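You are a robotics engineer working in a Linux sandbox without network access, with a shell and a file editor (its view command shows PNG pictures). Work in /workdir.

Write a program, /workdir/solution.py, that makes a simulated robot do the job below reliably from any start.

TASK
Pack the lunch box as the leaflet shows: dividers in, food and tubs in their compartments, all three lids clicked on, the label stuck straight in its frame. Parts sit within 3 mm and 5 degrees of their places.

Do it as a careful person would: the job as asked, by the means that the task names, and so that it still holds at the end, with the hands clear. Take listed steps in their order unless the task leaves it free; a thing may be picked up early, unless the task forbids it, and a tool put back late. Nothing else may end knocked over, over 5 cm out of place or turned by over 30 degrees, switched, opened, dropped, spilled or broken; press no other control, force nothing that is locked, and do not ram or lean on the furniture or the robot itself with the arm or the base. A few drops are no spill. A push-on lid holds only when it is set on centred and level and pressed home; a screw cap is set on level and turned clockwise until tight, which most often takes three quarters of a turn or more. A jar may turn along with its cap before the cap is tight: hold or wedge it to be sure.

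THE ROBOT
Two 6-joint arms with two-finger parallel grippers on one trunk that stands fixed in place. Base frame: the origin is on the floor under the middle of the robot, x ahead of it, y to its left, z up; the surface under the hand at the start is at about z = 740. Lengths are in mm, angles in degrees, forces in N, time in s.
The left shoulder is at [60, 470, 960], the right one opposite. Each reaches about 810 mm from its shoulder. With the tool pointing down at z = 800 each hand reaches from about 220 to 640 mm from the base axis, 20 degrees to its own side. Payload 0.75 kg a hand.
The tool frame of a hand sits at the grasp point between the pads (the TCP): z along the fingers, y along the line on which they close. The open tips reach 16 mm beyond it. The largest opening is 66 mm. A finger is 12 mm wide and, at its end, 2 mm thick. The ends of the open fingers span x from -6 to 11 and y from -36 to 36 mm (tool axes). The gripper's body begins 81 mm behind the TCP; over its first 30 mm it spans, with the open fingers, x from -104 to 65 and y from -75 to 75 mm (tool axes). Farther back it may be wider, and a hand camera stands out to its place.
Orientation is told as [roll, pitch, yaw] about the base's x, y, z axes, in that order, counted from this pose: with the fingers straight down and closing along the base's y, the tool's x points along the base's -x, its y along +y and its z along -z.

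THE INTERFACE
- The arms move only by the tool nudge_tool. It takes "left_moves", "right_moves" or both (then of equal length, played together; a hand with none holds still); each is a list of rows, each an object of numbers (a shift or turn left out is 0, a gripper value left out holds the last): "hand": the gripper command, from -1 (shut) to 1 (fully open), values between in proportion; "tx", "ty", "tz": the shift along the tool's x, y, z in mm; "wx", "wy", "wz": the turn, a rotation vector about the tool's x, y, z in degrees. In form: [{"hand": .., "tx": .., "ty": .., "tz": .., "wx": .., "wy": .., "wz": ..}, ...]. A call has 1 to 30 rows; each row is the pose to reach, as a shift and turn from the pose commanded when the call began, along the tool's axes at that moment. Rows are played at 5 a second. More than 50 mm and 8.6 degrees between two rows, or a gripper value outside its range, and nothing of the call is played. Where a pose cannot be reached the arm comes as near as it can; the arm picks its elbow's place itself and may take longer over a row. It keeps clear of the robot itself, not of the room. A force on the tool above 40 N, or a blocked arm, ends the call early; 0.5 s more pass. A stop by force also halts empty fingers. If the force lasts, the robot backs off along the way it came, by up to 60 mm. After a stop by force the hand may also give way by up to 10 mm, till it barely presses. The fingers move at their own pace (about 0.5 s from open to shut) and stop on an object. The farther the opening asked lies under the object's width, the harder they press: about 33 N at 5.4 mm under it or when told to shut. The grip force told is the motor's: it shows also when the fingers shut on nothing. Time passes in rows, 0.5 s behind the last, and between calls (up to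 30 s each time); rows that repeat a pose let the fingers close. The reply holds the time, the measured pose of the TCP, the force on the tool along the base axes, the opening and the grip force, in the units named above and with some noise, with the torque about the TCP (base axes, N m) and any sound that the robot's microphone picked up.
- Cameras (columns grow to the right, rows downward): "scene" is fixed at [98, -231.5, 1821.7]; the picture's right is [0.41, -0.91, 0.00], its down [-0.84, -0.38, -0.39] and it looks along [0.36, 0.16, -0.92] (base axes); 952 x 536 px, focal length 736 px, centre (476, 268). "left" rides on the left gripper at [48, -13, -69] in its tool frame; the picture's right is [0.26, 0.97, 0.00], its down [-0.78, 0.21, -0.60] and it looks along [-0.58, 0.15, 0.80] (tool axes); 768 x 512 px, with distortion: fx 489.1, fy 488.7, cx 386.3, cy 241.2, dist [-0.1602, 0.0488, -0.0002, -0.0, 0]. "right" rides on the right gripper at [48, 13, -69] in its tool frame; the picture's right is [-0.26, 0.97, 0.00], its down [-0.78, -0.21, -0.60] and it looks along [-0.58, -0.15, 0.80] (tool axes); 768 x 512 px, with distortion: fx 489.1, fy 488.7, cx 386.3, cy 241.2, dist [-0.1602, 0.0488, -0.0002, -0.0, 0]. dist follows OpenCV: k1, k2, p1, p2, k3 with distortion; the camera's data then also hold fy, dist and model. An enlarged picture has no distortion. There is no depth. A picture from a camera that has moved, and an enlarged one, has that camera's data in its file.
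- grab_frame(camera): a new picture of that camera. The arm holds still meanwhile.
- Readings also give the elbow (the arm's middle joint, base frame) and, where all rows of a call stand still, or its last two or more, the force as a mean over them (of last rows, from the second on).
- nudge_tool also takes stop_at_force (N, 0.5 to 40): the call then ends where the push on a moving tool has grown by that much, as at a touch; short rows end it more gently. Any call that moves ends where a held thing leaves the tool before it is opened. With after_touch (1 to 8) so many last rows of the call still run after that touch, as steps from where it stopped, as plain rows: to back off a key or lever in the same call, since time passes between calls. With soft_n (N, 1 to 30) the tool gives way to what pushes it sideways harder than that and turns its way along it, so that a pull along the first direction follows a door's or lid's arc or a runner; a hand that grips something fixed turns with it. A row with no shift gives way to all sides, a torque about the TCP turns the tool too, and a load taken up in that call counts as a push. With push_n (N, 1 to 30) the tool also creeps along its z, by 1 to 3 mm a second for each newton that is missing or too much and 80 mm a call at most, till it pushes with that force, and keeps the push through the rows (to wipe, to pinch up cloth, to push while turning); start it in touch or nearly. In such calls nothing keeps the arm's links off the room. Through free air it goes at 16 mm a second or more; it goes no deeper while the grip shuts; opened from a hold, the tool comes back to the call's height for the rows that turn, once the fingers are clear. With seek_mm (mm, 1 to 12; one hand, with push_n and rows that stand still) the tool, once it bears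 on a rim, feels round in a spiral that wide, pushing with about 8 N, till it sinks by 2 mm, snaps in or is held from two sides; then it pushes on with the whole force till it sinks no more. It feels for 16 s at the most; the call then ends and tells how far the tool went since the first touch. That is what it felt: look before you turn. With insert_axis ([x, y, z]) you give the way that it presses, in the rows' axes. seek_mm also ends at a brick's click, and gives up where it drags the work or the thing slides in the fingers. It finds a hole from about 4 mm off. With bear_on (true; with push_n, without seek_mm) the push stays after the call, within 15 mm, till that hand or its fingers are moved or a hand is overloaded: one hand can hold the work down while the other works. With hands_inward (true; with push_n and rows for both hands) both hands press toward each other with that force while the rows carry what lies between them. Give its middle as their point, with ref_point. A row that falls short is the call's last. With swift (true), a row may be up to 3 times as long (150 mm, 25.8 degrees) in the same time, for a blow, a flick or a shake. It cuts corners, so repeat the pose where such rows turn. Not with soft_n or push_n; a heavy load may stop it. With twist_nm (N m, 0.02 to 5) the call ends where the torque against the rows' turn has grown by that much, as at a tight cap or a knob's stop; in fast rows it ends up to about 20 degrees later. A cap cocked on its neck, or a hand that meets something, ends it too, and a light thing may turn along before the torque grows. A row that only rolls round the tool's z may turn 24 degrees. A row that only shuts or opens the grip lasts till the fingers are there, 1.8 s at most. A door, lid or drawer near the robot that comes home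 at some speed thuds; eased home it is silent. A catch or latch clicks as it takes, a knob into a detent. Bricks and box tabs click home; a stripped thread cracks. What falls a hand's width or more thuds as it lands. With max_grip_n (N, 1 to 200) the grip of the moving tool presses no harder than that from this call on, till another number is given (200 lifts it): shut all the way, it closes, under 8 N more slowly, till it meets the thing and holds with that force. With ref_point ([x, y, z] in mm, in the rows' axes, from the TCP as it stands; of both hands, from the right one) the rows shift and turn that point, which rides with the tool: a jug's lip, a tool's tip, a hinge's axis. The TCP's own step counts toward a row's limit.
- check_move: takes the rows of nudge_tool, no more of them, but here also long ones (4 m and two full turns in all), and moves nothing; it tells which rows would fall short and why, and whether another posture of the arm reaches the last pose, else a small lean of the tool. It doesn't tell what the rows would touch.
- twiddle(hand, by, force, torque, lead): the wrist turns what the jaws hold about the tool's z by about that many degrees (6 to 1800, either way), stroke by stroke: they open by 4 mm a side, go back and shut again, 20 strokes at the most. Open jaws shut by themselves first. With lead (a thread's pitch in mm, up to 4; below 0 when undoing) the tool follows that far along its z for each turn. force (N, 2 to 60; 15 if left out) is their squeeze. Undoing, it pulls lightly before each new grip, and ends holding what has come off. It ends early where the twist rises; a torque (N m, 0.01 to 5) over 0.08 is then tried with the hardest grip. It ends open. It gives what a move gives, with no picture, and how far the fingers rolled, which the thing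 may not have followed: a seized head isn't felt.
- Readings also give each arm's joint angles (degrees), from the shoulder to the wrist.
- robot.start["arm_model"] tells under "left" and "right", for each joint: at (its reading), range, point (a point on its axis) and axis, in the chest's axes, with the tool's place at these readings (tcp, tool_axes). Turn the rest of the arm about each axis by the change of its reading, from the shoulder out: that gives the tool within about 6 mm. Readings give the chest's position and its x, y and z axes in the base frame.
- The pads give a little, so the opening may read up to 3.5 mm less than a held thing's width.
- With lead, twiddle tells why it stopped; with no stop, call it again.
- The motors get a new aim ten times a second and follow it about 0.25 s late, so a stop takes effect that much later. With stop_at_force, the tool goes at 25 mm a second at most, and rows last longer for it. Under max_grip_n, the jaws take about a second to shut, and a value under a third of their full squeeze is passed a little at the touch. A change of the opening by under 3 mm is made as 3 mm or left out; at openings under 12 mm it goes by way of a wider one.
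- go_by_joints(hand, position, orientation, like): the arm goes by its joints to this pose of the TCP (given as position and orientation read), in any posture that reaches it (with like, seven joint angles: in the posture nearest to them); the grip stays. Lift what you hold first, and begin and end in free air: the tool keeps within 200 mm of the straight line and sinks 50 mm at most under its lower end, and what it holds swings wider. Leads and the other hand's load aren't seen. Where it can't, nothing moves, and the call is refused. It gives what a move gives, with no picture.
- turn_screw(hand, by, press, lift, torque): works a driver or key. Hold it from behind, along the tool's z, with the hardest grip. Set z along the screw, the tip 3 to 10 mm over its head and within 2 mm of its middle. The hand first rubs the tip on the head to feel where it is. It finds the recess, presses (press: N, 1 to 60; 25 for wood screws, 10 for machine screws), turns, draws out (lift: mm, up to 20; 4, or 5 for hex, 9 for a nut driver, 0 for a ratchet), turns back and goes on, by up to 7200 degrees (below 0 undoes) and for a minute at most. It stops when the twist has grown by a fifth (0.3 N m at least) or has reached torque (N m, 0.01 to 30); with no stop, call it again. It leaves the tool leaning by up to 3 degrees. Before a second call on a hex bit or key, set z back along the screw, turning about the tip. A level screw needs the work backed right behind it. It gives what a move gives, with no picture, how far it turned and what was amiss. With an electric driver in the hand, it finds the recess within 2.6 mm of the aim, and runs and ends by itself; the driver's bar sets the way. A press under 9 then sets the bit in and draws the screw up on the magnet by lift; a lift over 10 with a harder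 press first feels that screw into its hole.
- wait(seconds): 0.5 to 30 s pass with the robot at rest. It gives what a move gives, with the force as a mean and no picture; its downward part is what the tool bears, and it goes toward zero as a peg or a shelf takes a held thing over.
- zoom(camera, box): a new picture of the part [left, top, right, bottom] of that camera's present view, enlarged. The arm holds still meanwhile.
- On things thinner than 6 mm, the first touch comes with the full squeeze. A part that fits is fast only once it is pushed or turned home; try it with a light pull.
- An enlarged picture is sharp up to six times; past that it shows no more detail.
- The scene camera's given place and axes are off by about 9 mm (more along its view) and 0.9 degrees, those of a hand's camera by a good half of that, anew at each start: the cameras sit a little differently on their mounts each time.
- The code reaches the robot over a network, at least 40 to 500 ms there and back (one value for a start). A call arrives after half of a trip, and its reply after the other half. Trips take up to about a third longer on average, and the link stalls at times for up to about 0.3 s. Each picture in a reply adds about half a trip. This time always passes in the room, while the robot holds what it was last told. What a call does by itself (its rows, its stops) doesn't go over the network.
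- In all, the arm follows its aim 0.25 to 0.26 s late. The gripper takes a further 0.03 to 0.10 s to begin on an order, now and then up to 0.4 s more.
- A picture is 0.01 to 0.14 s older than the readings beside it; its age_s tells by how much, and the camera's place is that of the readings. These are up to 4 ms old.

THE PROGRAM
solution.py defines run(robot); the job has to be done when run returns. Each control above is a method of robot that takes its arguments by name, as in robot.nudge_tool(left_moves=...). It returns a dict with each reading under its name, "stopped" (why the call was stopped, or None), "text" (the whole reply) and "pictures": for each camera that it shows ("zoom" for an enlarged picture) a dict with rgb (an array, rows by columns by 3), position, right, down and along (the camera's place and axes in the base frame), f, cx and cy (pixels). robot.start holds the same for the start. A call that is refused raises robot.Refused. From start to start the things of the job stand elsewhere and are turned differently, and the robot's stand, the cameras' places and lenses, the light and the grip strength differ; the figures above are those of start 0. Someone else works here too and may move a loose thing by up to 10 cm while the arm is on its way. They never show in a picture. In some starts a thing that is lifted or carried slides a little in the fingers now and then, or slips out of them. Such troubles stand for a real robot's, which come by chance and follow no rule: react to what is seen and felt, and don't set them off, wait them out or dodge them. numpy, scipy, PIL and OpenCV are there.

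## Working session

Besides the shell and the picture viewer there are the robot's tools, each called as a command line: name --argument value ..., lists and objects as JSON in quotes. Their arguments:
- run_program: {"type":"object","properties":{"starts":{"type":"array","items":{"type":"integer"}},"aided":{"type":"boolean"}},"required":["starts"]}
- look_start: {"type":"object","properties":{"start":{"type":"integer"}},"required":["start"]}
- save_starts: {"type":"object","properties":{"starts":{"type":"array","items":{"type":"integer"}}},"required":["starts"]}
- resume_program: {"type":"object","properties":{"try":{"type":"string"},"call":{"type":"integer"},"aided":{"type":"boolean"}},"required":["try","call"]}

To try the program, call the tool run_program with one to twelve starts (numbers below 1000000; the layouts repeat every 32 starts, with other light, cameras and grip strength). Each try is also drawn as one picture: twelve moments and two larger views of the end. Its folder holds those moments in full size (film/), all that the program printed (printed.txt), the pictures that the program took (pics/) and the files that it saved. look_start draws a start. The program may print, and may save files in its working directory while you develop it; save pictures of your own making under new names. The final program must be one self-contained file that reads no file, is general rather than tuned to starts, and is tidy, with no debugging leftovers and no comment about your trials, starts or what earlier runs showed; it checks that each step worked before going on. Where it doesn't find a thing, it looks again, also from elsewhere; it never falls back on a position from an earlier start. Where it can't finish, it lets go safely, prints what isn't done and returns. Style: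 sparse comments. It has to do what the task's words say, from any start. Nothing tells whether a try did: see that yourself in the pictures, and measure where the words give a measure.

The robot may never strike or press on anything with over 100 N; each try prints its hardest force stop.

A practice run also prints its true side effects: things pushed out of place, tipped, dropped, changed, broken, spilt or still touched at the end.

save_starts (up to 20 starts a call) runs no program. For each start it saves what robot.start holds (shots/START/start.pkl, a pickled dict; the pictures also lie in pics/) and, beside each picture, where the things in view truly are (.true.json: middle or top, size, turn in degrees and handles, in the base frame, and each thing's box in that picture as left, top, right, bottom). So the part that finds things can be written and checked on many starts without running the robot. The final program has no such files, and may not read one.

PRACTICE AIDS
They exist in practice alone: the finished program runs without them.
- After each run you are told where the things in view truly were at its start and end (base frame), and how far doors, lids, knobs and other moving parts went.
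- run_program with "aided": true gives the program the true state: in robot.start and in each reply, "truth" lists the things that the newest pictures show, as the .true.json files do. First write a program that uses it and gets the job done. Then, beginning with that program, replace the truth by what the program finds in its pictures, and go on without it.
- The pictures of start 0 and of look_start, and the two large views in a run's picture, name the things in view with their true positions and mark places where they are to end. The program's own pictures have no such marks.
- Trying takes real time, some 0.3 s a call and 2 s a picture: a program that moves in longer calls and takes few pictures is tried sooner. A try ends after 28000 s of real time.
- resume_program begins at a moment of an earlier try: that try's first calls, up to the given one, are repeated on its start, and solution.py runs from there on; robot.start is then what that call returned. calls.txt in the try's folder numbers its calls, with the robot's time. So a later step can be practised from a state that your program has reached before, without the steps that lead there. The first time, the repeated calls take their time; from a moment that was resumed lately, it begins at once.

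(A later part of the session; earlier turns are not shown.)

run_program --starts '[346,347,348,349,350,351,352,353,354,355,356,358]' --aided true

```text
start 346: the program ran to its end; ended at 1363 s after 731 calls; force stops 0; side effects: none; picture: runs/093_start346/film.png
truly, at the start (base frame, mm): cream lunch box middle [409.0, -237.0, 765.0], turned -106.0 degrees; long divider middle [668.0, -211.0, 766.0], turned -92.0 degrees; short divider middle [598.0, -209.0, 766.0], turned -92.0 degrees; short divider middle [633.0, -210.0, 766.0], turned -92.0 degrees; small croquette middle [407.0, 163.0, 759.0], turned -93.0 degrees; glazed rib middle [402.0, 64.0, 758.0], turned -93.0 degrees; rice roll slice middle [397.0, -31.0, 755.0], turned -93.0 degrees; rice roll slice middle [321.0, -28.0, 755.0], turned -93.0 degrees; chicken bite middle [330.0, 172.0, 758.0], turned -93.0 degrees; chicken bite middle [326.0, 105.0, 758.0], turned -93.0 degrees; chicken bite middle [323.0, 38.0, 758.0], turned -93.0 degrees; radish tub middle [529.0, 96.0, 755.0], turned 155.0 degrees; sauce tub middle [554.0, -38.0, 755.0], turned 152.0 degrees; lunch box label middle [647.0, -523.0, 815.0], turned -106.0 degrees; round tub lid middle [638.0, 55.0, 745.0], turned -33.0 degrees; round tub lid middle [634.0, 159.0, 745.0], turned -80.0 degrees
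truly, at the end (base frame, mm): cream lunch box middle [403.0, -229.0, 765.0], turned -107.0 degrees; long divider middle [403.0, -229.0, 764.0], turned -107.0 degrees; short divider middle [391.0, -268.0, 764.0], turned -17.0 degrees; short divider middle [415.0, -191.0, 764.0], turned -17.0 degrees; small croquette middle [469.0, -164.0, 759.0], turned -107.0 degrees; glazed rib middle [444.0, -242.0, 758.0], turned -107.0 degrees; rice roll slice middle [404.0, -144.0, 755.0], turned -96.0 degrees; rice roll slice middle [366.0, -132.0, 755.0], turned -111.0 degrees; chicken bite middle [443.0, -306.0, 758.0], turned -126.0 degrees; chicken bite middle [402.0, -313.0, 758.0], turned -124.0 degrees; chicken bite middle [431.0, -345.0, 758.0], turned -123.0 degrees; radish tub middle [361.0, -216.0, 759.0], turned 107.0 degrees; sauce tub middle [336.0, -293.0, 759.0], turned 149.0 degrees; lunch box label middle [403.0, -230.0, 793.0], turned -107.0 degrees; round tub lid middle [361.0, -216.0, 773.0], turned -127.0 degrees; round tub lid middle [336.0, -293.0, 773.0], turned -143.0 degrees

start 347: the program ran to its end; ended at 1542 s after 791 calls; force stops 0; side effects: none; picture: runs/093_start347/film.png
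truly, at the start (base frame, mm): cream lunch box middle [380.0, -212.0, 765.0], turned -90.0 degrees; long divider middle [600.0, -242.0, 766.0], turned -69.0 degrees; short divider middle [535.0, -267.0, 766.0], turned -69.0 degrees; short divider middle [567.0, -255.0, 766.0], turned -69.0 degrees; small croquette middle [342.0, 218.0, 759.0], turned -88.0 degrees; glazed rib middle [347.0, 118.0, 758.0], turned -88.0 degrees; rice roll slice middle [351.0, 23.0, 755.0], turned -88.0 degrees; rice roll slice middle [275.0, 19.0, 755.0], turned -88.0 degrees; chicken bite middle [264.0, 219.0, 758.0], turned -88.0 degrees; chicken bite middle [267.0, 152.0, 758.0], turned -88.0 degrees; chicken bite middle [270.0, 85.0, 758.0], turned -88.0 degrees; radish tub middle [587.0, 188.0, 755.0], turned 39.0 degrees; sauce tub middle [610.0, 94.0, 755.0], turned 122.0 degrees; lunch box label middle [551.0, -437.0, 815.0], turned -86.0 degrees; round tub lid middle [488.0, 121.0, 745.0], turned -100.0 degrees; round tub lid middle [532.0, -41.0, 745.0], turned -77.0 degrees
truly, at the end (base frame, mm): cream lunch box middle [382.0, -214.0, 765.0], turned -88.0 degrees; long divider middle [382.0, -214.0, 764.0], turned -88.0 degrees; short divider middle [383.0, -254.0, 764.0], turned 1.0 degrees; short divider middle [381.0, -173.0, 764.0], turned 2.0 degrees; small croquette middle [423.0, -131.0, 759.0], turned -89.0 degrees; glazed rib middle [427.0, -213.0, 758.0], turned -87.0 degrees; rice roll slice middle [357.0, -132.0, 755.0], turned -98.0 degrees; rice roll slice middle [316.0, -134.0, 755.0], turned -101.0 degrees; chicken bite middle [448.0, -312.0, 758.0], turned -117.0 degrees; chicken bite middle [444.0, -273.0, 758.0], turned -146.0 degrees; chicken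 bite middle [409.0, -294.0, 758.0], turned -130.0 degrees; radish tub middle [340.0, -214.0, 759.0], turned -19.0 degrees; sauce tub middle [340.0, -296.0, 759.0], turned 77.0 degrees; lunch box label middle [381.0, -214.0, 793.0], turned -88.0 degrees; round tub lid middle [340.0, -296.0, 773.0], turned -145.0 degrees; round tub lid middle [340.0, -214.0, 773.0], turned -30.0 degrees

start 348: the program ran to its end; ended at 1653 s after 842 calls; force stops 0; side effects: none; picture: runs/093_start348/film.png
truly, at the start (base frame, mm): cream lunch box middle [445.0, -180.0, 765.0], turned -94.0 degrees; long divider middle [658.0, -179.0, 766.0], turned -79.0 degrees; short divider middle [589.0, -192.0, 766.0], turned -79.0 degrees; short divider middle [624.0, -185.0, 766.0], turned -79.0 degrees; small croquette middle [420.0, 229.0, 759.0], turned -88.0 degrees; glazed rib middle [423.0, 129.0, 758.0], turned -88.0 degrees; rice roll slice middle [425.0, 34.0, 755.0], turned -88.0 degrees; rice roll slice middle [349.0, 32.0, 755.0], turned -88.0 degrees; chicken bite middle [342.0, 231.0, 758.0], turned -88.0 degrees; chicken bite middle [344.0, 164.0, 758.0], turned -88.0 degrees; chicken bite middle [346.0, 97.0, 758.0], turned -88.0 degrees; radish tub middle [533.0, 138.0, 755.0], turned 92.0 degrees; sauce tub middle [540.0, 289.0, 755.0], turned -85.0 degrees; lunch box label middle [592.0, -438.0, 815.0], turned -124.0 degrees; round tub lid middle [665.0, 98.0, 745.0], turned 118.0 degrees; round tub lid middle [606.0, 199.0, 745.0], turned 85.0 degrees
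truly, at the end (base frame, mm): cream lunch box middle [429.0, -186.0, 765.0], turned -94.0 degrees; long divider middle [429.0, -186.0, 764.0], turned -94.0 degrees; short divider middle [426.0, -226.0, 764.0], turned -4.0 degrees; short divider middle [432.0, -146.0, 764.0], turned -4.0 degrees; small croquette middle [477.0, -109.0, 759.0], turned -94.0 degrees; glazed rib middle [472.0, -189.0, 758.0], turned -94.0 degrees; rice roll slice middle [412.0, -104.0, 755.0], turned -122.0 degrees; rice roll slice middle [371.0, -101.0, 755.0], turned -91.0 degrees; chicken bite middle [485.0, -253.0, 758.0], turned -167.0 degrees; chicken bite middle [448.0, -269.0, 758.0], turned -138.0 degrees; chicken bite middle [482.0, -292.0, 758.0], turned -125.0 degrees; radish tub middle [385.0, -183.0, 759.0], turned 88.0 degrees; sauce tub middle [379.0, -263.0, 759.0], turned -90.0 degrees; lunch box label middle [428.0, -187.0, 793.0], turned -94.0 degrees; round tub lid middle [385.0, -183.0, 773.0], turned 85.0 degrees; round tub lid middle [379.0, -263.0, 773.0], turned 50.0 degrees

start 349: the program ran to its end; ended at 1693 s after 877 calls; force stops 0; side effects: none; picture: runs/093_start349/film.png
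truly, at the start (base frame, mm): cream lunch box middle [358.0, -126.0, 765.0], turned -90.0 degrees; long divider middle [599.0, -224.0, 766.0], turned -85.0 degrees; short divider middle [529.0, -230.0, 766.0], turned -85.0 degrees; short divider middle [564.0, -227.0, 766.0], turned -85.0 degrees; small croquette middle [352.0, 287.0, 759.0], turned -88.0 degrees; glazed rib middle [356.0, 187.0, 758.0], turned -88.0 degrees; rice roll slice middle [359.0, 92.0, 755.0], turned -88.0 degrees; rice roll slice middle [283.0, 89.0, 755.0], turned -88.0 degrees; chicken bite middle [275.0, 289.0, 758.0], turned -88.0 degrees; chicken bite middle [277.0, 222.0, 758.0], turned -88.0 degrees; chicken bite middle [279.0, 155.0, 758.0], turned -88.0 degrees; radish tub middle [545.0, 1.0, 755.0], turned 113.0 degrees; sauce tub middle [708.0, 229.0, 755.0], turned 126.0 degrees; lunch box label middle [561.0, -462.0, 815.0], turned -66.0 degrees; round tub lid middle [616.0, 263.0, 745.0], turned 107.0 degrees; round tub lid middle [483.0, 132.0, 745.0], turned 56.0 degrees
truly, at the end (base frame, mm): cream lunch box middle [354.0, -116.0, 765.0], turned -90.0 degrees; long divider middle [354.0, -116.0, 764.0], turned -90.0 degrees; short divider middle [353.0, -76.0, 764.0], turned 0.0 degrees; short divider middle [353.0, -157.0, 764.0], turned 0.0 degrees; small croquette middle [398.0, -34.0, 759.0], turned -90.0 degrees; glazed rib middle [398.0, -116.0, 758.0], turned -90.0 degrees; rice roll slice middle [330.0, -35.0, 755.0], turned -104.0 degrees; rice roll slice middle [290.0, -35.0, 755.0], turned -85.0 degrees; chicken bite middle [415.0, -177.0, 758.0], turned 156.0 degrees; chicken bite middle [415.0, -216.0, 758.0], turned -27.0 degrees; chicken bite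 middle [378.0, -197.0, 758.0], turned -104.0 degrees; radish tub middle [310.0, -117.0, 759.0], turned 127.0 degrees; sauce tub middle [310.0, -198.0, 759.0], turned 37.0 degrees; lunch box label middle [354.0, -117.0, 793.0], turned -90.0 degrees; round tub lid middle [310.0, -198.0, 773.0], turned -30.0 degrees; round tub lid middle [310.0, -117.0, 773.0], turned 27.0 degrees

start 350: the program ran to its end; ended at 1498 s after 778 calls; force stops 0; side effects: none; picture: runs/093_start350/film.png
truly, at the start (base frame, mm): cream lunch box middle [334.0, -187.0, 765.0], turned -81.0 degrees; long divider middle [594.0, -144.0, 766.0], turned -91.0 degrees; short divider middle [524.0, -143.0, 766.0], turned -91.0 degrees; short divider middle [559.0, -143.0, 766.0], turned -91.0 degrees; small croquette middle [327.0, 267.0, 759.0], turned -89.0 degrees; glazed rib middle [328.0, 167.0, 758.0], turned -89.0 degrees; rice roll slice middle [329.0, 72.0, 755.0], turned -89.0 degrees; rice roll slice middle [253.0, 71.0, 755.0], turned -89.0 degrees; chicken bite middle [249.0, 271.0, 758.0], turned -89.0 degrees; chicken bite middle [250.0, 204.0, 758.0], turned -89.0 degrees; chicken bite middle [251.0, 137.0, 758.0], turned -89.0 degrees; radish tub middle [447.0, 41.0, 755.0], turned 89.0 degrees; sauce tub middle [425.0, 175.0, 755.0], turned 168.0 degrees; lunch box label middle [503.0, -381.0, 815.0], turned -85.0 degrees; round tub lid middle [605.0, 157.0, 745.0], turned 7.0 degrees; round tub lid middle [527.0, 1.0, 745.0], turned -105.0 degrees
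truly, at the end (base frame, mm): cream lunch box middle [334.0, -186.0, 765.0], turned -80.0 degrees; long divider middle [334.0, -186.0, 764.0], turned -80.0 degrees; short divider middle [341.0, -225.0, 764.0], turned -170.0 degrees; short divider middle [326.0, -146.0, 764.0], turned 10.0 degrees; small croquette middle [362.0, -99.0, 759.0], turned -80.0 degrees; glazed rib middle [376.0, -179.0, 758.0], turned -80.0 degrees; rice roll slice middle [296.0, -110.0, 755.0], turned -107.0 degrees; rice roll slice middle [257.0, -117.0, 755.0], turned -94.0 degrees; chicken bite middle [411.0, -275.0, 758.0], turned -123.0 degrees; chicken bite middle [373.0, -260.0, 758.0], turned 178.0 degrees; chicken bite middle [404.0, -237.0, 758.0], turned -170.0 degrees; radish tub middle [292.0, -194.0, 759.0], turned 55.0 degrees; sauce tub middle [306.0, -274.0, 759.0], turned 163.0 degrees; lunch box label middle [333.0, -187.0, 793.0], turned -80.0 degrees; round tub lid middle [306.0, -274.0, 773.0], turned -44.0 degrees; round tub lid middle [292.0, -194.0, 773.0], turned -138.0 degrees

start 351: the program ran to its end; ended at 1266 s after 697 calls; force stops 0; side effects: none; picture: runs/093_start351/film.png
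truly, at the start (base frame, mm): cream lunch box middle [313.0, -39.0, 765.0], turned -91.0 degrees; long divider middle [588.0, -81.0, 766.0], turned -88.0 degrees; short divider middle [518.0, -84.0, 766.0], turned -88.0 degrees; short divider middle [553.0, -82.0, 766.0], turned -88.0 degrees; small croquette middle [295.0, 384.0, 759.0], turned -84.0 degrees; glazed rib middle [306.0, 285.0, 758.0], turned -84.0 degrees; rice roll slice middle [316.0, 190.0, 755.0], turned -84.0 degrees; rice roll slice middle [241.0, 182.0, 755.0], turned -84.0 degrees; chicken bite middle [217.0, 380.0, 758.0], turned -84.0 degrees; chicken bite middle [224.0, 313.0, 758.0], turned -84.0 degrees; chicken bite middle [232.0, 246.0, 758.0], turned -84.0 degrees; radish tub middle [539.0, 278.0, 755.0], turned -69.0 degrees; sauce tub middle [457.0, 340.0, 755.0], turned -73.0 degrees; lunch box label middle [447.0, -345.0, 815.0], turned -73.0 degrees; round tub lid middle [545.0, 97.0, 745.0], turned 8.0 degrees; round tub lid middle [430.0, 184.0, 745.0], turned -163.0 degrees
truly, at the end (base frame, mm): cream lunch box middle [309.0, -33.0, 765.0], turned -91.0 degrees; long divider middle [308.0, -33.0, 764.0], turned -91.0 degrees; short divider middle [307.0, -73.0, 764.0], turned -1.0 degrees; short divider middle [309.0, 8.0, 764.0], turned 179.0 degrees; small croquette middle [353.0, 48.0, 759.0], turned -91.0 degrees; glazed rib middle [351.0, -33.0, 758.0], turned -91.0 degrees; rice roll slice middle [287.0, 49.0, 755.0], turned -100.0 degrees; rice roll slice middle [246.0, 49.0, 755.0], turned -85.0 degrees; chicken bite middle [333.0, -115.0, 758.0], turned -51.0 degrees; chicken bite middle [368.0, -133.0, 758.0], turned -37.0 degrees; chicken bite middle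 [368.0, -95.0, 758.0], turned -68.0 degrees; radish tub middle [265.0, -32.0, 759.0], turned -115.0 degrees; sauce tub middle [263.0, -113.0, 759.0], turned -118.0 degrees; lunch box label middle [310.0, -34.0, 793.0], turned -92.0 degrees; round tub lid middle [265.0, -32.0, 773.0], turned -9.0 degrees; round tub lid middle [263.0, -113.0, 773.0], turned 164.0 degrees

start 352: the program ran to its end; ended at 1485 s after 855 calls; force stops 0; side effects: none; picture: runs/093_start352/film.png
truly, at the start (base frame, mm): cream lunch box middle [429.0, -148.0, 765.0], turned -93.0 degrees; long divider middle [673.0, -145.0, 766.0], turned -76.0 degrees; short divider middle [605.0, -161.0, 766.0], turned -76.0 degrees; short divider middle [639.0, -153.0, 766.0], turned -76.0 degrees; small croquette middle [427.0, 293.0, 759.0], turned -95.0 degrees; glazed rib middle [420.0, 193.0, 758.0], turned -95.0 degrees; rice roll slice middle [412.0, 98.0, 755.0], turned -95.0 degrees; rice roll slice middle [336.0, 104.0, 755.0], turned -95.0 degrees; chicken bite middle [350.0, 303.0, 758.0], turned -95.0 degrees; chicken bite middle [345.0, 237.0, 758.0], turned -95.0 degrees; chicken bite middle [339.0, 170.0, 758.0], turned -95.0 degrees; radish tub middle [718.0, 197.0, 755.0], turned 111.0 degrees; sauce tub middle [575.0, 186.0, 755.0], turned 140.0 degrees; lunch box label middle [577.0, -442.0, 815.0], turned -83.0 degrees; round tub lid middle [609.0, 66.0, 745.0], turned 114.0 degrees; round tub lid middle [578.0, 283.0, 745.0], turned -166.0 degrees
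truly, at the end (base frame, mm): cream lunch box middle [417.0, -156.0, 765.0], turned -94.0 degrees; long divider middle [416.0, -156.0, 764.0], turned -94.0 degrees; short divider middle [413.0, -197.0, 764.0], turned -4.0 degrees; short divider middle [419.0, -116.0, 764.0], turned -4.0 degrees; small croquette middle [465.0, -77.0, 759.0], turned -94.0 degrees; glazed rib middle [459.0, -160.0, 758.0], turned -93.0 degrees; rice roll slice middle [398.0, -74.0, 755.0], turned -126.0 degrees; rice roll slice middle [358.0, -70.0, 755.0], turned -107.0 degrees; chicken bite middle [469.0, -260.0, 758.0], turned -147.0 degrees; chicken bite middle [435.0, -240.0, 758.0], turned -146.0 degrees; chicken bite middle [472.0, -222.0, 758.0], turned -160.0 degrees; radish tub middle [373.0, -153.0, 759.0], turned 31.0 degrees; sauce tub middle [367.0, -233.0, 759.0], turned 91.0 degrees; lunch box label middle [416.0, -157.0, 793.0], turned -94.0 degrees; round tub lid middle [373.0, -153.0, 773.0], turned 79.0 degrees; round tub lid middle [367.0, -233.0, 773.0], turned 116.0 degrees

start 353: the program ran to its end; ended at 1684 s after 922 calls; force stops 0; side effects: none; picture: runs/093_start353/film.png
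truly, at the start (base frame, mm): cream lunch box middle [331.0, -161.0, 765.0], turned -104.0 degrees; long divider middle [563.0, -192.0, 766.0], turned -79.0 degrees; short divider middle [494.0, -206.0, 766.0], turned -79.0 degrees; short divider middle [529.0, -199.0, 766.0], turned -79.0 degrees; small croquette middle [302.0, 250.0, 759.0], turned -90.0 degrees; glazed rib middle [303.0, 150.0, 758.0], turned -90.0 degrees; rice roll slice middle [304.0, 54.0, 755.0], turned -90.0 degrees; rice roll slice middle [228.0, 54.0, 755.0], turned -90.0 degrees; chicken bite middle [225.0, 253.0, 758.0], turned -90.0 degrees; chicken bite middle [225.0, 186.0, 758.0], turned -90.0 degrees; chicken bite middle [225.0, 119.0, 758.0], turned -90.0 degrees; radish tub middle [399.0, 78.0, 755.0], turned 167.0 degrees; sauce tub middle [495.0, 86.0, 755.0], turned -13.0 degrees; lunch box label middle [494.0, -418.0, 815.0], turned -94.0 degrees; round tub lid middle [534.0, -22.0, 745.0], turned 98.0 degrees; round tub lid middle [498.0, 228.0, 745.0], turned -130.0 degrees
truly, at the end (base frame, mm): cream lunch box middle [329.0, -159.0, 765.0], turned -104.0 degrees; long divider middle [330.0, -159.0, 764.0], turned -104.0 degrees; short divider middle [339.0, -120.0, 764.0], turned -14.0 degrees; short divider middle [320.0, -198.0, 764.0], turned -14.0 degrees; small croquette middle [390.0, -90.0, 759.0], turned -104.0 degrees; glazed rib middle [371.0, -168.0, 758.0], turned -103.0 degrees; rice roll slice middle [287.0, -65.0, 755.0], turned -91.0 degrees; rice roll slice middle [326.0, -76.0, 755.0], turned -96.0 degrees; chicken bite middle [334.0, -243.0, 758.0], turned -104.0 degrees; chicken bite middle [366.0, -269.0, 758.0], turned -89.0 degrees;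 chicken bite middle [373.0, -233.0, 758.0], turned -64.0 degrees; radish tub middle [287.0, -148.0, 759.0], turned 140.0 degrees; sauce tub middle [268.0, -226.0, 759.0], turned -72.0 degrees; lunch box label middle [328.0, -159.0, 793.0], turned -105.0 degrees; round tub lid middle [287.0, -148.0, 773.0], turned 164.0 degrees; round tub lid middle [268.0, -226.0, 773.0], turned -174.0 degrees

start 354: the program ran to its end; ended at 1420 s after 732 calls; force stops 0; side effects: none; picture: runs/093_start354/film.png
truly, at the start (base frame, mm): cream lunch box middle [348.0, -179.0, 765.0], turned -86.0 degrees; long divider middle [564.0, -134.0, 766.0], turned -89.0 degrees; short divider middle [494.0, -136.0, 766.0], turned -89.0 degrees; short divider middle [529.0, -135.0, 766.0], turned -89.0 degrees; small croquette middle [323.0, 278.0, 759.0], turned -85.0 degrees; glazed rib middle [332.0, 178.0, 758.0], turned -85.0 degrees; rice roll slice middle [340.0, 83.0, 755.0], turned -85.0 degrees; rice roll slice middle [264.0, 77.0, 755.0], turned -85.0 degrees; chicken bite middle [245.0, 276.0, 758.0], turned -85.0 degrees; chicken bite middle [251.0, 209.0, 758.0], turned -85.0 degrees; chicken bite middle [256.0, 142.0, 758.0], turned -85.0 degrees; radish tub middle [486.0, 235.0, 755.0], turned 91.0 degrees; sauce tub middle [589.0, 235.0, 755.0], turned -17.0 degrees; lunch box label middle [482.0, -386.0, 815.0], turned -101.0 degrees; round tub lid middle [452.0, 28.0, 745.0], turned -165.0 degrees; round tub lid middle [547.0, 131.0, 745.0], turned 150.0 degrees
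truly, at the end (base frame, mm): cream lunch box middle [352.0, -176.0, 765.0], turned -84.0 degrees; long divider middle [352.0, -176.0, 764.0], turned -84.0 degrees; short divider middle [357.0, -216.0, 764.0], turned -174.0 degrees; short divider middle [348.0, -135.0, 764.0], turned -174.0 degrees; small croquette middle [386.0, -92.0, 759.0], turned -83.0 degrees; glazed rib middle [394.0, -173.0, 758.0], turned -84.0 degrees; rice roll slice middle [319.0, -97.0, 755.0], turned -139.0 degrees; rice roll slice middle [280.0, -102.0, 755.0], turned -61.0 degrees; chicken bite middle [421.0, -269.0, 758.0], turned -124.0 degrees; chicken bite middle [385.0, -254.0, 758.0], turned -139.0 degrees; chicken bite middle [419.0, -232.0, 758.0], turned -139.0 degrees; radish tub middle [308.0, -181.0, 759.0], turned 52.0 degrees; sauce tub middle [318.0, -260.0, 759.0], turned -71.0 degrees; lunch box label middle [352.0, -176.0, 793.0], turned -84.0 degrees; round tub lid middle [308.0, -181.0, 773.0], turned -174.0 degrees; round tub lid middle [318.0, -260.0, 773.0], turned 96.0 degrees

start 355: the program ran to its end; ended at 1486 s after 735 calls; force stops 0; side effects: none; picture: runs/093_start355/film.png
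truly, at the start (base frame, mm): cream lunch box middle [380.0, -140.0, 765.0], turned -99.0 degrees; long divider middle [607.0, -226.0, 766.0], turned -88.0 degrees; short divider middle [537.0, -228.0, 766.0], turned -88.0 degrees; short divider middle [572.0, -227.0, 766.0], turned -88.0 degrees; small croquette middle [359.0, 273.0, 759.0], turned -92.0 degrees; glazed rib middle [357.0, 174.0, 758.0], turned -92.0 degrees; rice roll slice middle [353.0, 78.0, 755.0], turned -92.0 degrees; rice roll slice middle [277.0, 81.0, 755.0], turned -92.0 degrees; chicken bite middle [282.0, 280.0, 758.0], turned -92.0 degrees; chicken bite middle [280.0, 213.0, 758.0], turned -92.0 degrees; chicken bite middle [278.0, 146.0, 758.0], turned -92.0 degrees; radish tub middle [505.0, 194.0, 755.0], turned -68.0 degrees; sauce tub middle [561.0, 46.0, 755.0], turned 173.0 degrees; lunch box label middle [540.0, -425.0, 815.0], turned -112.0 degrees; round tub lid middle [528.0, 312.0, 745.0], turned -113.0 degrees; round tub lid middle [672.0, 137.0, 745.0], turned -16.0 degrees
truly, at the end (base frame, mm): cream lunch box middle [374.0, -132.0, 765.0], turned -100.0 degrees; long divider middle [373.0, -133.0, 764.0], turned -100.0 degrees; short divider middle [367.0, -173.0, 764.0], turned -10.0 degrees; short divider middle [380.0, -92.0, 764.0], turned -10.0 degrees; small croquette middle [430.0, -59.0, 759.0], turned -101.0 degrees; glazed rib middle [416.0, -139.0, 758.0], turned -100.0 degrees; rice roll slice middle [365.0, -50.0, 755.0], turned -87.0 degrees; rice roll slice middle [325.0, -42.0, 755.0], turned -87.0 degrees; chicken bite middle [424.0, -203.0, 758.0], turned 139.0 degrees; chicken bite middle [385.0, -216.0, 758.0], turned -131.0 degrees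; chicken bite middle [416.0, -242.0, 758.0], turned -40.0 degrees; radish tub middle [331.0, -124.0, 759.0], turned 114.0 degrees; sauce tub middle [317.0, -204.0, 759.0], turned 105.0 degrees; lunch box label middle [373.0, -133.0, 793.0], turned -100.0 degrees; round tub lid middle [317.0, -204.0, 773.0], turned -121.0 degrees; round tub lid middle [331.0, -124.0, 773.0], turned -104.0 degrees

start 356: the program ran to its end; ended at 1818 s after 792 calls; force stops 0; side effects: none; picture: runs/093_start356/film.png
truly, at the start (base frame, mm): cream lunch box middle [316.0, -143.0, 765.0], turned -82.0 degrees; long divider middle [538.0, -154.0, 766.0], turned -100.0 degrees; short divider middle [470.0, -141.0, 766.0], turned -100.0 degrees; short divider middle [504.0, -147.0, 766.0], turned -100.0 degrees; small croquette middle [317.0, 264.0, 759.0], turned -92.0 degrees; glazed rib middle [315.0, 164.0, 758.0], turned -92.0 degrees; rice roll slice middle [311.0, 69.0, 755.0], turned -92.0 degrees; rice roll slice middle [235.0, 71.0, 755.0], turned -92.0 degrees; chicken bite middle [240.0, 271.0, 758.0], turned -92.0 degrees; chicken bite middle [238.0, 204.0, 758.0], turned -92.0 degrees; chicken bite middle [236.0, 137.0, 758.0], turned -92.0 degrees; radish tub middle [460.0, 238.0, 755.0], turned -2.0 degrees; sauce tub middle [415.0, 39.0, 755.0], turned -176.0 degrees; lunch box label middle [455.0, -418.0, 815.0], turned -97.0 degrees; round tub lid middle [500.0, 58.0, 745.0], turned -180.0 degrees; round tub lid middle [572.0, 284.0, 745.0], turned 103.0 degrees
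truly, at the end (base frame, mm): cream lunch box middle [314.0, -138.0, 765.0], turned -81.0 degrees; long divider middle [314.0, -138.0, 764.0], turned -81.0 degrees; short divider middle [320.0, -177.0, 764.0], turned -171.0 degrees; short divider middle [307.0, -98.0, 764.0], turned -171.0 degrees; small croquette middle [342.0, -49.0, 759.0], turned -80.0 degrees; glazed rib middle [355.0, -131.0, 758.0], turned -81.0 degrees; rice roll slice middle [238.0, -68.0, 755.0], turned -108.0 degrees; rice roll slice middle [279.0, -63.0, 755.0], turned -94.0 degrees; chicken bite middle [390.0, -226.0, 758.0], turned -169.0 degrees; chicken bite middle [383.0, -188.0, 758.0], turned -143.0 degrees; chicken bite middle [352.0, -213.0, 758.0], turned -67.0 degrees; radish tub middle [270.0, -143.0, 759.0], turned -22.0 degrees; sauce tub middle [283.0, -225.0, 759.0], turned -107.0 degrees; lunch box label middle [314.0, -138.0, 793.0], turned -80.0 degrees; round tub lid middle [270.0, -143.0, 773.0], turned 144.0 degrees; round tub lid middle [283.0, -225.0, 773.0], turned 66.0 degrees

start 358: the program ran to its end; ended at 1745 s after 794 calls; force stops 0; side effects: none; picture: runs/093_start358/film.png
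truly, at the start (base frame, mm): cream lunch box middle [335.0, -204.0, 765.0], turned 92.0 degrees; long divider middle [559.0, -287.0, 766.0], turned -92.0 degrees; short divider middle [489.0, -284.0, 766.0], turned -92.0 degrees; short divider middle [524.0, -285.0, 766.0], turned -92.0 degrees; small croquette middle [359.0, 223.0, 759.0], turned -90.0 degrees; glazed rib middle [359.0, 124.0, 758.0], turned -90.0 degrees; rice roll slice middle [358.0, 28.0, 755.0], turned -90.0 degrees; rice roll slice middle [282.0, 29.0, 755.0], turned -90.0 degrees; chicken bite middle [281.0, 228.0, 758.0], turned -90.0 degrees; chicken bite middle [281.0, 161.0, 758.0], turned -90.0 degrees; chicken bite middle [281.0, 94.0, 758.0], turned -90.0 degrees; radish tub middle [652.0, 77.0, 755.0], turned 30.0 degrees; sauce tub middle [536.0, 20.0, 755.0], turned -64.0 degrees; lunch box label middle [467.0, -554.0, 815.0], turned -95.0 degrees; round tub lid middle [494.0, 148.0, 745.0], turned -21.0 degrees; round tub lid middle [586.0, 206.0, 745.0], turned 152.0 degrees
truly, at the end (base frame, mm): cream lunch box middle [337.0, -199.0, 765.0], turned 94.0 degrees; long divider middle [338.0, -199.0, 764.0], turned -86.0 degrees; short divider middle [341.0, -239.0, 764.0], turned -176.0 degrees; short divider middle [335.0, -158.0, 764.0], turned -176.0 degrees; small croquette middle [375.0, -115.0, 759.0], turned 94.0 degrees; glazed rib middle [381.0, -196.0, 758.0], turned -86.0 degrees; rice roll slice middle [308.0, -119.0, 755.0], turned -91.0 degrees; rice roll slice middle [268.0, -124.0, 755.0], turned -100.0 degrees; chicken bite middle [368.0, -276.0, 758.0], turned -144.0 degrees; chicken bite middle [402.0, -256.0, 758.0], turned -131.0 degrees; chicken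 bite middle [406.0, -294.0, 758.0], turned 169.0 degrees; radish tub middle [293.0, -203.0, 759.0], turned -71.0 degrees; sauce tub middle [300.0, -282.0, 759.0], turned -105.0 degrees; lunch box label middle [339.0, -200.0, 793.0], turned -86.0 degrees; round tub lid middle [293.0, -203.0, 773.0], turned -60.0 degrees; round tub lid middle [300.0, -282.0, 773.0], turned 94.0 degrees
```

```bash
cd /workdir; python3 dev/score.py 093 | cut -c1-200; for d in runs/093_*; do echo "$d: $(grep -E 'mishap|FAILED|DONE|Error' $d/dev.txt | sed -E 's/ +mishap / /' | cut -c1-70 | tr '\n' ';')"; done
```

```text
093_start346 landings 2 15 ['bite 2.4(2.2,-0.8) a0 t0 z758', 'label 1.0(1.0,0.3) a0 t0 z793']
093_start347 landings 2 15 ['slice 2.1(-1.7,1.1) a0 t0 z755', 'tub 2.0(-1.3,1.5) a0 t0 z759', 'label 1.0(-0.0,-1.0) a0 t0 z793', 'lid 2.0(-1.3,1.5) a0 t0 z773']
093_start348 landings 3 15 ['label 1.4(1.1,-0.9) a0 t0 z793']
093_start349 landings 2 15 ['label 1.0(1.0,0.0) a0 t0 z793']
093_start350 landings 3 15 ['label 1.4(0.8,-1.2) a0 t0 z793']
093_start351 landings 2 15 ['label 1.4(1.0,1.0) a-1 t0 z793']
093_start352 landings 2 15 ['bite 2.4(-0.4,-2.4) a0 t0 z758', 'bite 2.3(1.5,-1.7) a0 t0 z758', 'bite 2.1(0.5,-2.0) a0 t0 z758', 'label 1.4(1.1,-0.9) a0 t0 z793']
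093_start353 landings 5 15 ['bite 2.9(-2.7,1.0) a0 t0 z758', 'label 1.0(0.2,-1.0) a-1 t0 z793']
093_start354 landings 3 15 ['bite 2.7(-0.8,-2.6) a0 t0 z758', 'label 0.0(0.0,0.0) a0 t0 z793']
093_start355 landings 2 15 ['label 1.4(1.2,-0.8) a0 t0 z793']
093_start356 landings 2 15 ['croquette 3.2(-2.5,-1.9) a1 t0 z759', 'tub 2.1(-1.9,-0.7) a0 t0 z759', 'label 0.0(0.0,0.0) a1 t0 z793', 'lid 2.1(-1.9,-0.7) a0 t0 z773']
093_start358 landings 2 15 ['bite 2.0(-2.0,0.1) a0 t0 z758', 'label 2.2(1.1,1.9) a0 t0 z793']
runs/093_start346: DONE;
runs/093_start347: [214] the rib isn't where it was;DONE;
runs/093_start348: DONE;
runs/093_start349: [85] the fingers missed the long divider;[239] the rib isn't where it was;DONE;
runs/093_start350: [542] the fingers missed the tub lid;DONE;
runs/093_start351: DONE;
runs/093_start352: DONE;
runs/093_start353: [263] the right hand can't reach its place;[288] the right hand can't reach its place;[289] the chicken bite slipped out;DONE;
runs/093_start354: [170] the croquette isn't where it was;DONE;
runs/093_start355: DONE;
runs/093_start356: [135] the short divider isn't where it was;[493] the right hand met something on its way down;[502] the right hand met something on its way down;[512] the right hand met something on its way down;DONE;
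runs/093_start358: DONE;
```

```bash
cd /workdir && cat src/80_lids.py | grep -v -E '^\s*(dbg|checkpoint)\('
```

```text
# ---------------------------------------------------------------- lids and label

TIP = np.array([2.5, 0.0, 16.2])
# The label bends at its thirds; it is pinched this deep at its near end.
FOLD, DEPTH = 70 / 3, 10.5
# How far it draws back as it is let go.
SLACK = 0.5


def pinch(turn, flip):
    """The tool's pose about the label's near fold."""
    R = rz(90 + turn) @ np.array([[0.0, 0, 1], [1, 0, 0], [0, 1, 0]]) @ rz(flip)
    return Pose([0, DEPTH - FOLD, 0], R) * Pose(-TIP)


def peeling(label, grip, slope):
    """The opening, and the tool's poses: before the label, round its end, bending that up, gripping it, and lifted."""
    tangent, fold = np.tan(np.radians(slope)), label * Pose([0, FOLD - 35, 0], rx(-slope))
    depth = 8.5 + 4.5 * tangent
    gap = depth * tangent + 10.5
    around = fold * Pose(rx(slope) @ [0, -FOLD, 0] + [0, FOLD + depth - DEPTH, gap / 2 - 4.5]) * grip
    rise = 4.5 * np.hypot(1, tangent) + FOLD * np.sin(max(0, np.radians(slope) - np.arcsin(min(1, gap / 2 / FOLD))))
    return gap, around * Pose([0, 0, -22]), around, around.up(rise), fold * grip, (fold * grip).up(22)


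def laying(frame, grip, steep, slope):
    """The tool's pose at which the label's far edge lies on its line and its far third has this slope.

    Below zero that third lies flat and the middle one comes down too.
    """
    far, middle = max(slope, 0), max((steep + 1.9 * slope) / 2.9, 2)
    return frame * Pose([0, 35, 0] + (rx(-far) + rx(-middle)) @ [0, -FOLD, 0], rx(-steep)) * grip


def level(pose, z):
    return standing(*pose.p[:2], z, pose.yaw)


class Job(Packer):
    def fingertips(self, point):
        """The arm and the tool's pose that best put the shut fingers on a point from above."""
        options = []
        for arm, pitch in itertools.product(self.arms, (0, 10, 20, 30)):
            tool = Pose(point, rz(bearing(point - arm.shoulder)) @ ry(-pitch) @ DOWNWARD) * Pose(-TIP)
            found = reach_cost(arm, tool, 40)
            if found:
                options.append((found[0] + pitch / 4, len(options), arm, tool))
        if not options:
            raise Failed("no hand reaches the place to press")
        return min(options)[2:]

    def poise(self, point):
        arm, tool = self.fingertips(point)
        for _ in range(3):
            try:
                self.travel(arm, tool.up(22), gap=0, level=CARRY + 15)
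                arm.go(tool.up(7), speed=40)
                arm.settle(tool.up(7), 1.0, TIP, 1.5, 1.5)
                return arm, tool
            except Mishap as mishap:
                mishap.report()
                self.park(arm)
        raise Failed("the %s hand doesn't get to where it has to press" % arm.side)

    def snaps(self):
        return sum(arm.snaps for arm in self.arms)

    def press(self, point, most):
        """Presses harder and harder on a point until something snaps."""
        arm, tool = self.poise(point)
        q, snaps = arm.joints(tool, arm.q, 0.5, 0.0), arm.snaps
        for force in range(0, most + 1, 5):
            start, end = arm.command, arm.pressing(q, TIP, force)
            done = arm.send([start + (end - start) * part for part in (0.4, 0.8, 1.0)])
            if arm.snaps > snaps or not done:
                break
        arm.send([arm.pressing(q, TIP, 0)] * done + [q])
        arm.go(tool.up(20), speed=50)
        self.park(arm)

    def clicked_on(self, lid):
        """Sets a lid on and presses it. Returns whether it was heard to snap."""
        snaps = self.snaps()
        self.fetch(lid)
        view = self.inside_view() if lid.kind is TUB_LID else self.scene(lid.pose.p, 140)
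        self.resight(view, lid, 10, 4)
        if lid.miss()[0] < (5 if lid.kind is TUB_LID else 20):
            self.press(lid.pose(UP * lid.kind.height), 15 if self.snaps() > snaps else 50)
        return self.snaps() > snaps

    def cap(self, tub, contents):
        """Clicks a round lid on a tub; from then on the two are one thing."""
        lid = self.of_kind(TUB_LID)[0]
        for _ in range(5):
            lid.place = tub.seat.up(25.5)
            if self.clicked_on(lid):
                self.things.remove(lid)
                tub.kind, tub.seat = CAPPED_TUB, level(lid.seat, FLOOR)
                tub.limit, tub.placings = 1.6, 0
                self.inspect()
                return self.pack(contents)
            self.fetch(lid, aside=True)
            self.inspect()
            self.pack(contents)
        raise Failed("the lid doesn't click on the %s" % tub.kind.name)

    def make_room(self, contents):
        """Draws the box by its far wall off the robot's platform, if the big lid would meet that."""
        for _ in range(3):
            lack = 13 - PLATFORM.distance(self.box.pose(BIG_LID.hull)).min()
            if lack < 0:
                return
            side = max(np.r_[np.eye(3)[:2], -np.eye(3)[:2]], key=lambda way: self.box.pose.R[0] @ way)
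            arm, tool = self.poise(self.box.pose(side * (BOX - 17) + [0, 20 * side[0], BOX[2] - 8]))
            outward = self.box.pose.R @ side
            arm.go(tool, tool.shifted(outward * (lack + 19)), speed=15, free=False)
            arm.go(arm.pose.shifted(-6 * outward), speed=15)
            self.park(arm)
            self.inspect()
            self.pack(contents)

    def close(self):
        """Clicks the big lid on; from then on the box is known by the lid's frame."""
        lid = self.of_kind(BIG_LID)[0]
        for _ in range(5):
            if self.clicked_on(lid):
                yaw = self.box.pose.yaw
                self.things = self.of_kind(LABEL)
                self.box.kind = CLOSED_BOX
                self.box.put(standing(*lid.pose.p[:2], TABLE, yaw + wrap(lid.pose.yaw - yaw, 180)))
                return
            lid.put(lid.pose.up(TABLE + BOX[2] - 2.5 - lid.pose.p[2]), self.box)
        raise Failed("the big lid doesn't click on")

    def frame(self):
        return self.box.pose.up(CLOSED_BOX.height)

    def label_plan(self, label):
        """The arm, its grip, and how steep the label's end is as it is taken and as it is laid."""
        solids = self.solids(label) + [Solid(standing(0, 0, 0), 2000, 2000, TABLE)]

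        def cost(arm, tools, gap):
            joints = [arm.joints(tool, None, 10, 6) for tool in tools]
            span = min(norm(tool([0, 0, -arm.hand]) - arm.shoulder) for tool in tools)
            if any(q is None for q in joints) or span < 220 or np.ptp(joints, axis=0).max() > 70:
                return np.inf
            points = hand_points(round(gap))
            room = clearance(tools, points[points[:, 2] < -25], solids).min()
            bend = min(abs(q[4]) for q in joints)
            if room < 6 or bend < 11:
                return np.inf
            return (max(0, 18 - room) ** 2 / 12 + max(0, 22 - bend) ** 2 / 15 + max(0, 235 - span) / 5
                    + (joints[0][5] / 150) ** 4)

        options = []
        for arm, turn, flip in itertools.product(self.arms, (0, -12, 12, -24, 24), (180, 0)):
            grip = pinch(turn, flip)
            takes = [(cost(arm, poses, gap) + ((slope - 25) / 14) ** 2, slope) for slope in range(15, 56, 5)
                     for gap, *poses in [peeling(label.pose, grip, slope)]]
            lays = [(cost(arm, [laying(self.frame(), grip, steep, slope) for slope in (steep, -90)], 8)
                     + ((steep - 55 - flip / 30) / 14) ** 2, steep) for steep in range(55, 86, 5)]
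            (take, slope), (lay, steep) = min(takes), min(lays)
            options.append((take + lay + (turn / 12) ** 2, len(options), arm, grip, slope, steep))
        if min(options)[0] == np.inf:
            raise Failed("the label can't be brought to its frame")
        return min(options)[2:]

    def peel(self, label, arm, grip, slope):
        gap, before = peeling(label.pose, grip, slope)[:2]
        self.travel(arm, before, gap=gap, level=CARRY + 30)
        view = self.glance(arm)
        # At so flat an angle its print is easily taken for its edge, so the fit starts from several heights.
        fits = [fit_pose(LABEL, label.pose.up(z), [view], [4, 4, 3, 0.5, 0.5, 2], 9.0) for z in (0, -3, 3, -6, 6)]
        pose, fitting, visible = max(fits, key=lambda fit: fit[1] - 0.006 * norm(fit[0].p - label.pose.p))
        if fitting < 0.6 or visible < 0.25 or norm(pose.p - label.pose.p) > 12:
            raise Mishap("the label isn't where it was")
        _, before, around, bending, gripping, lifted = peeling(pose, grip, slope)
        arm.go(before, around * Pose([0, 0, -7]), speed=30)
        arm.settle(around * Pose([0, 0, -7]), 1.5, TIP, 1.5, 1.5)
        done = arm.go(around, bending, gripping, speed=25, free=False)
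        if not done or arm.set_gap(0, slack=False) > 2.5:
            arm.set_gap(gap)
            arm.go(before, speed=25, free=False)
            raise Mishap("the fingers missed the label")
        arm.go(lifted, speed=20, free=False)

    def frame_seen(self, view, frame):
        """The frame's pose by its thin lines, near the given one, or None."""
        lines, top = view.ridges(6, frame.p), Pose(UP * CLOSED_BOX.height)
        box = frame * top.inv()
        # One edge of a line is easily taken for the other, so the fit starts from all sides.
        guesses = [box * Pose([x, y, 0]) for x, y in ((0, 0), (-2.5, 0), (2.5, 0), (0, -2.5), (0, 2.5))]
        guesses += [pose for _, pose in search(lines, CLOSED_BOX, box.p, 12, box.p[2], box.yaw, 3, True)[:1]]
        fits = [fit_pose(CLOSED_BOX, guess, [lines], [2, 2, 0.5, 0.02, 0.02, 2], 2.5, guess * top) for guess in guesses]
        box, fitting, visible = max(fits, key=lambda fit: fit[1] - 0.015 * norm(fit[0].p - box.p))
        return box * top if fitting > 0.45 and visible > 0.1 else None

    def label_miss(self, view, frame, slope):
        """Where the label would come to lie, in the frame's axes, by its red band."""
        edge = Pose([0, BAND.half[1], 0])
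        tilted = Pose(R=rx(-slope)) * edge.inv()
        band = frame * Pose([0, 35, 0]) * tilted
        for _, pose in search(view, BAND, band.p, 18, band.p[2], band.yaw, 12)[:2]:
            line = frame * level(frame.inv() * pose * edge, 0)
            sigma = [4, 4, 0.4, 5 if slope else 1, 1, 5]
            band, fitting, visible = fit_pose(BAND, line * tilted, [view], sigma, 4.0, line)
            miss = level(frame.inv() * band * edge, 0) * Pose([0, -35, 0])
            if fitting > 0.6 and visible > 0.4:
                return miss
        raise Mishap("the label isn't seen over its frame")

    def steer(self, arm, grip, steep, frame, creep):
        """Steers the label while only its far edge touches. Returns the frame, the one to aim at and the true grip."""
        aim, slope, height = frame, max(20, steep - 40), frame.p[2]
        arm.go(laying(aim, grip, steep, steep), speed=25)
        for step in range(8):
            tool, lifted = (laying(aim, grip, steep, angle) for angle in (slope, steep))
            arm.go(tool, speed=25)
            arm.settle(tool, 0.7 if step else 2.0, TIP, 1.2, 0.8)
            view, before = self.glance(arm), frame
            frame = self.frame_seen(view, level(frame, height)) or frame
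            miss = self.label_miss(view, frame, slope).shifted([0, creep, 0])
            # What the label is off along its length comes of how deep it is gripped.
            aim = level(arm.pose * tool.inv() * aim, frame.p[2]) * miss.inv()
            deeper = np.array([0, (frame.inv() * aim).p[1], 0])
            aim, grip = aim * Pose(-deeper), grip.shifted(deeper)
            if slope < 18 and norm(miss.p) < 1.1 and abs(miss.yaw) < 1.7:
                break
            # If the box has come along, the glue has taken hold.
            if step and norm((frame.p - before.p)[:2]) > 1.5:
                arm.go(lifted.up(2), speed=20, free=False)
            slope = 14
        return level(frame, height), aim, grip

    def lay(self, label, arm, grip, steep):
        """Lowers the label into its frame and lets go if it lies right; else peels it off again."""
        frame, creep, grip = self.frame(), 0.0, grip.shifted([0, -3.5, 0])
        for landing in range(6):
            self.travel(arm, laying(frame, grip, steep, steep).up(12), label,
                        (Pose([0, FOLD - 35, 0]) * grip).inv(), level=CARRY + 30 * (landing == 0))
            frame = self.frame_seen(self.glance(arm), level(frame, self.frame().p[2]))
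            if not frame:
                raise Mishap("the frame isn't where it was")
            frame, aim, grip = self.steer(arm, grip, steep, frame, creep)
            tools = [laying(aim, grip, steep, slope) for slope in (steep, 14, 6, 0, -12, -90)]
            arm.go(*tools[2:], speed=15, free=False)
            view = self.glance(arm)
            frame = self.frame_seen(view, frame) or frame
            miss = self.label_miss(view, frame, 0).shifted([0, -SLACK, 0])
            if max(norm(miss.p) / 3, abs(miss.yaw) / 5) > 0.5 + 0.12 * min(landing, 4):
                creep += 0.7 * miss.p[1]
                arm.go(*tools[-2::-1], speed=15, free=False)
            elif self.stays(arm, tools[-1], frame):
                self.box.put(level(frame, TABLE))
                return label.put(self.frame(), self.box)
        raise Mishap("the label doesn't come to lie straight")

    def stays(self, arm, tool, frame):
        """Lets go of the label and returns whether it stays on the lid; if it clings to a finger, grips it again."""
        arm.set_gap(8, slack=False)
        away = tool.shifted(frame.R @ [0, -9, 0]) * Pose([0, 0, -12])
        arm.go(away, speed=15)
        arm.go(away.up(20), speed=20)
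        view = self.glance(arm)
        try:
            if norm(self.label_miss(view, self.frame_seen(view, frame) or frame, 0).p) < 7:
                return True
        except Mishap:
            pass
        arm.set_gap(0)
        return False

    def rub_down(self):
        spots = [self.frame()([x, y, 0]) for y in (FOLD, 0, -FOLD) for x in (-12, 12)]
        arm, first = self.poise(spots[0])
        commands = []
        for spot in spots:
            tool = first.shifted(spot - spots[0])
            above, q = (arm.joints(tool.up(height), arm.q, 0.5, 0.0) for height in (8, 0))
            commands += [above] * 2 + [arm.pressing(q, TIP, force) for force in (0, 6, 10, 10, 10, 0)] + [above]
        arm.send(commands)
        arm.go(tool.up(25), speed=50)
        self.park(arm)

    def stick(self):
        label, peeled = self.of_kind(LABEL)[0], False
        for _ in range(4):
            try:
                self.track_box()
                peeled = peeled and not self.resight(self.scene(label.pose.p, 90), label, 14, 4)
                if not peeled:
                    self.update(label)
                    arm, grip, slope, steep = self.label_plan(label)
                    self.peel(label, arm, grip, slope)
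                    peeled = True
                self.lay(label, arm, grip, steep)
                break
            except Mishap as mishap:
                mishap.report()
                self.park(self.right)
                self.park(self.left)
        else:
            raise Failed("the label isn't on the lid")
        self.rub_down()
        view = self.track_box()
        miss = self.label_miss(view, self.frame_seen(view, self.frame()) or self.frame(), 0)
        if norm(miss.p) > 3 or abs(miss.yaw) > 5:
            raise Failed("the label doesn't lie straight in its frame")

    def undone(self):
        return [thing.kind.name for thing in self.things
                if thing.kind in (TUB_LID, BIG_LID, LABEL) or thing.miss()[0] > 3 or thing.miss()[1] > 5]

    def let_go(self):
        """Sets down whatever a hand still holds and takes the hands away."""
        for arm in self.arms:
            try:
                if arm.gap == 0 and arm.width > 0.8:
                    arm.go(arm.pose.up(TABLE + 8 - arm.pose(TIP)[2]), speed=25, free=False, stop_at_force=8)
                    arm.set_gap(min(OPENING, arm.width + 12))
                self.park(arm)
            except (Failed, self.robot.Refused):
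                continue

    def run(self):
        contents = [thing for thing in self.things if thing.kind not in (TUB_LID, BIG_LID, LABEL)]
        self.calibrate()
        self.survey()
        self.pack(contents)
        for tub in self.of_kind(RADISH, SAUCE):
            self.cap(tub, contents)
        self.make_room(contents)
        self.close()
        self.stick()


def leaflet():
    """The things in the order of packing. X runs along the box to the right, Y to the back."""
    return [Thing(LONG), Thing(SHORT, -40.5, yaw=90), Thing(SHORT, 40.5, yaw=90),
            Thing(CROQUETTE, -81, 43.5), Thing(RIB, 0, 43.5),
            Thing(BITE, 61.5, 61.3), Thing(BITE, 100.5, 61.3), Thing(BITE, 81, 25.3),
            Thing(ROLL, -81, -63.5), Thing(ROLL, -81, -23.5),
            Thing(RADISH, 0, -43.5), Thing(SAUCE, 81, -43.5), Thing(TUB_LID), Thing(TUB_LID),
            Thing(BIG_LID, z=BOX[2] - SKIRT), Thing(LABEL)]


def run(robot):
    job = Job(robot, leaflet())
    try:
        job.run()
        print("The lunch box is packed, closed and labelled.")
    except Exception as reason:
        print("Not finished: %s. Still to do: %s." % (reason, ", ".join(job.undone())))
        job.let_go()
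```

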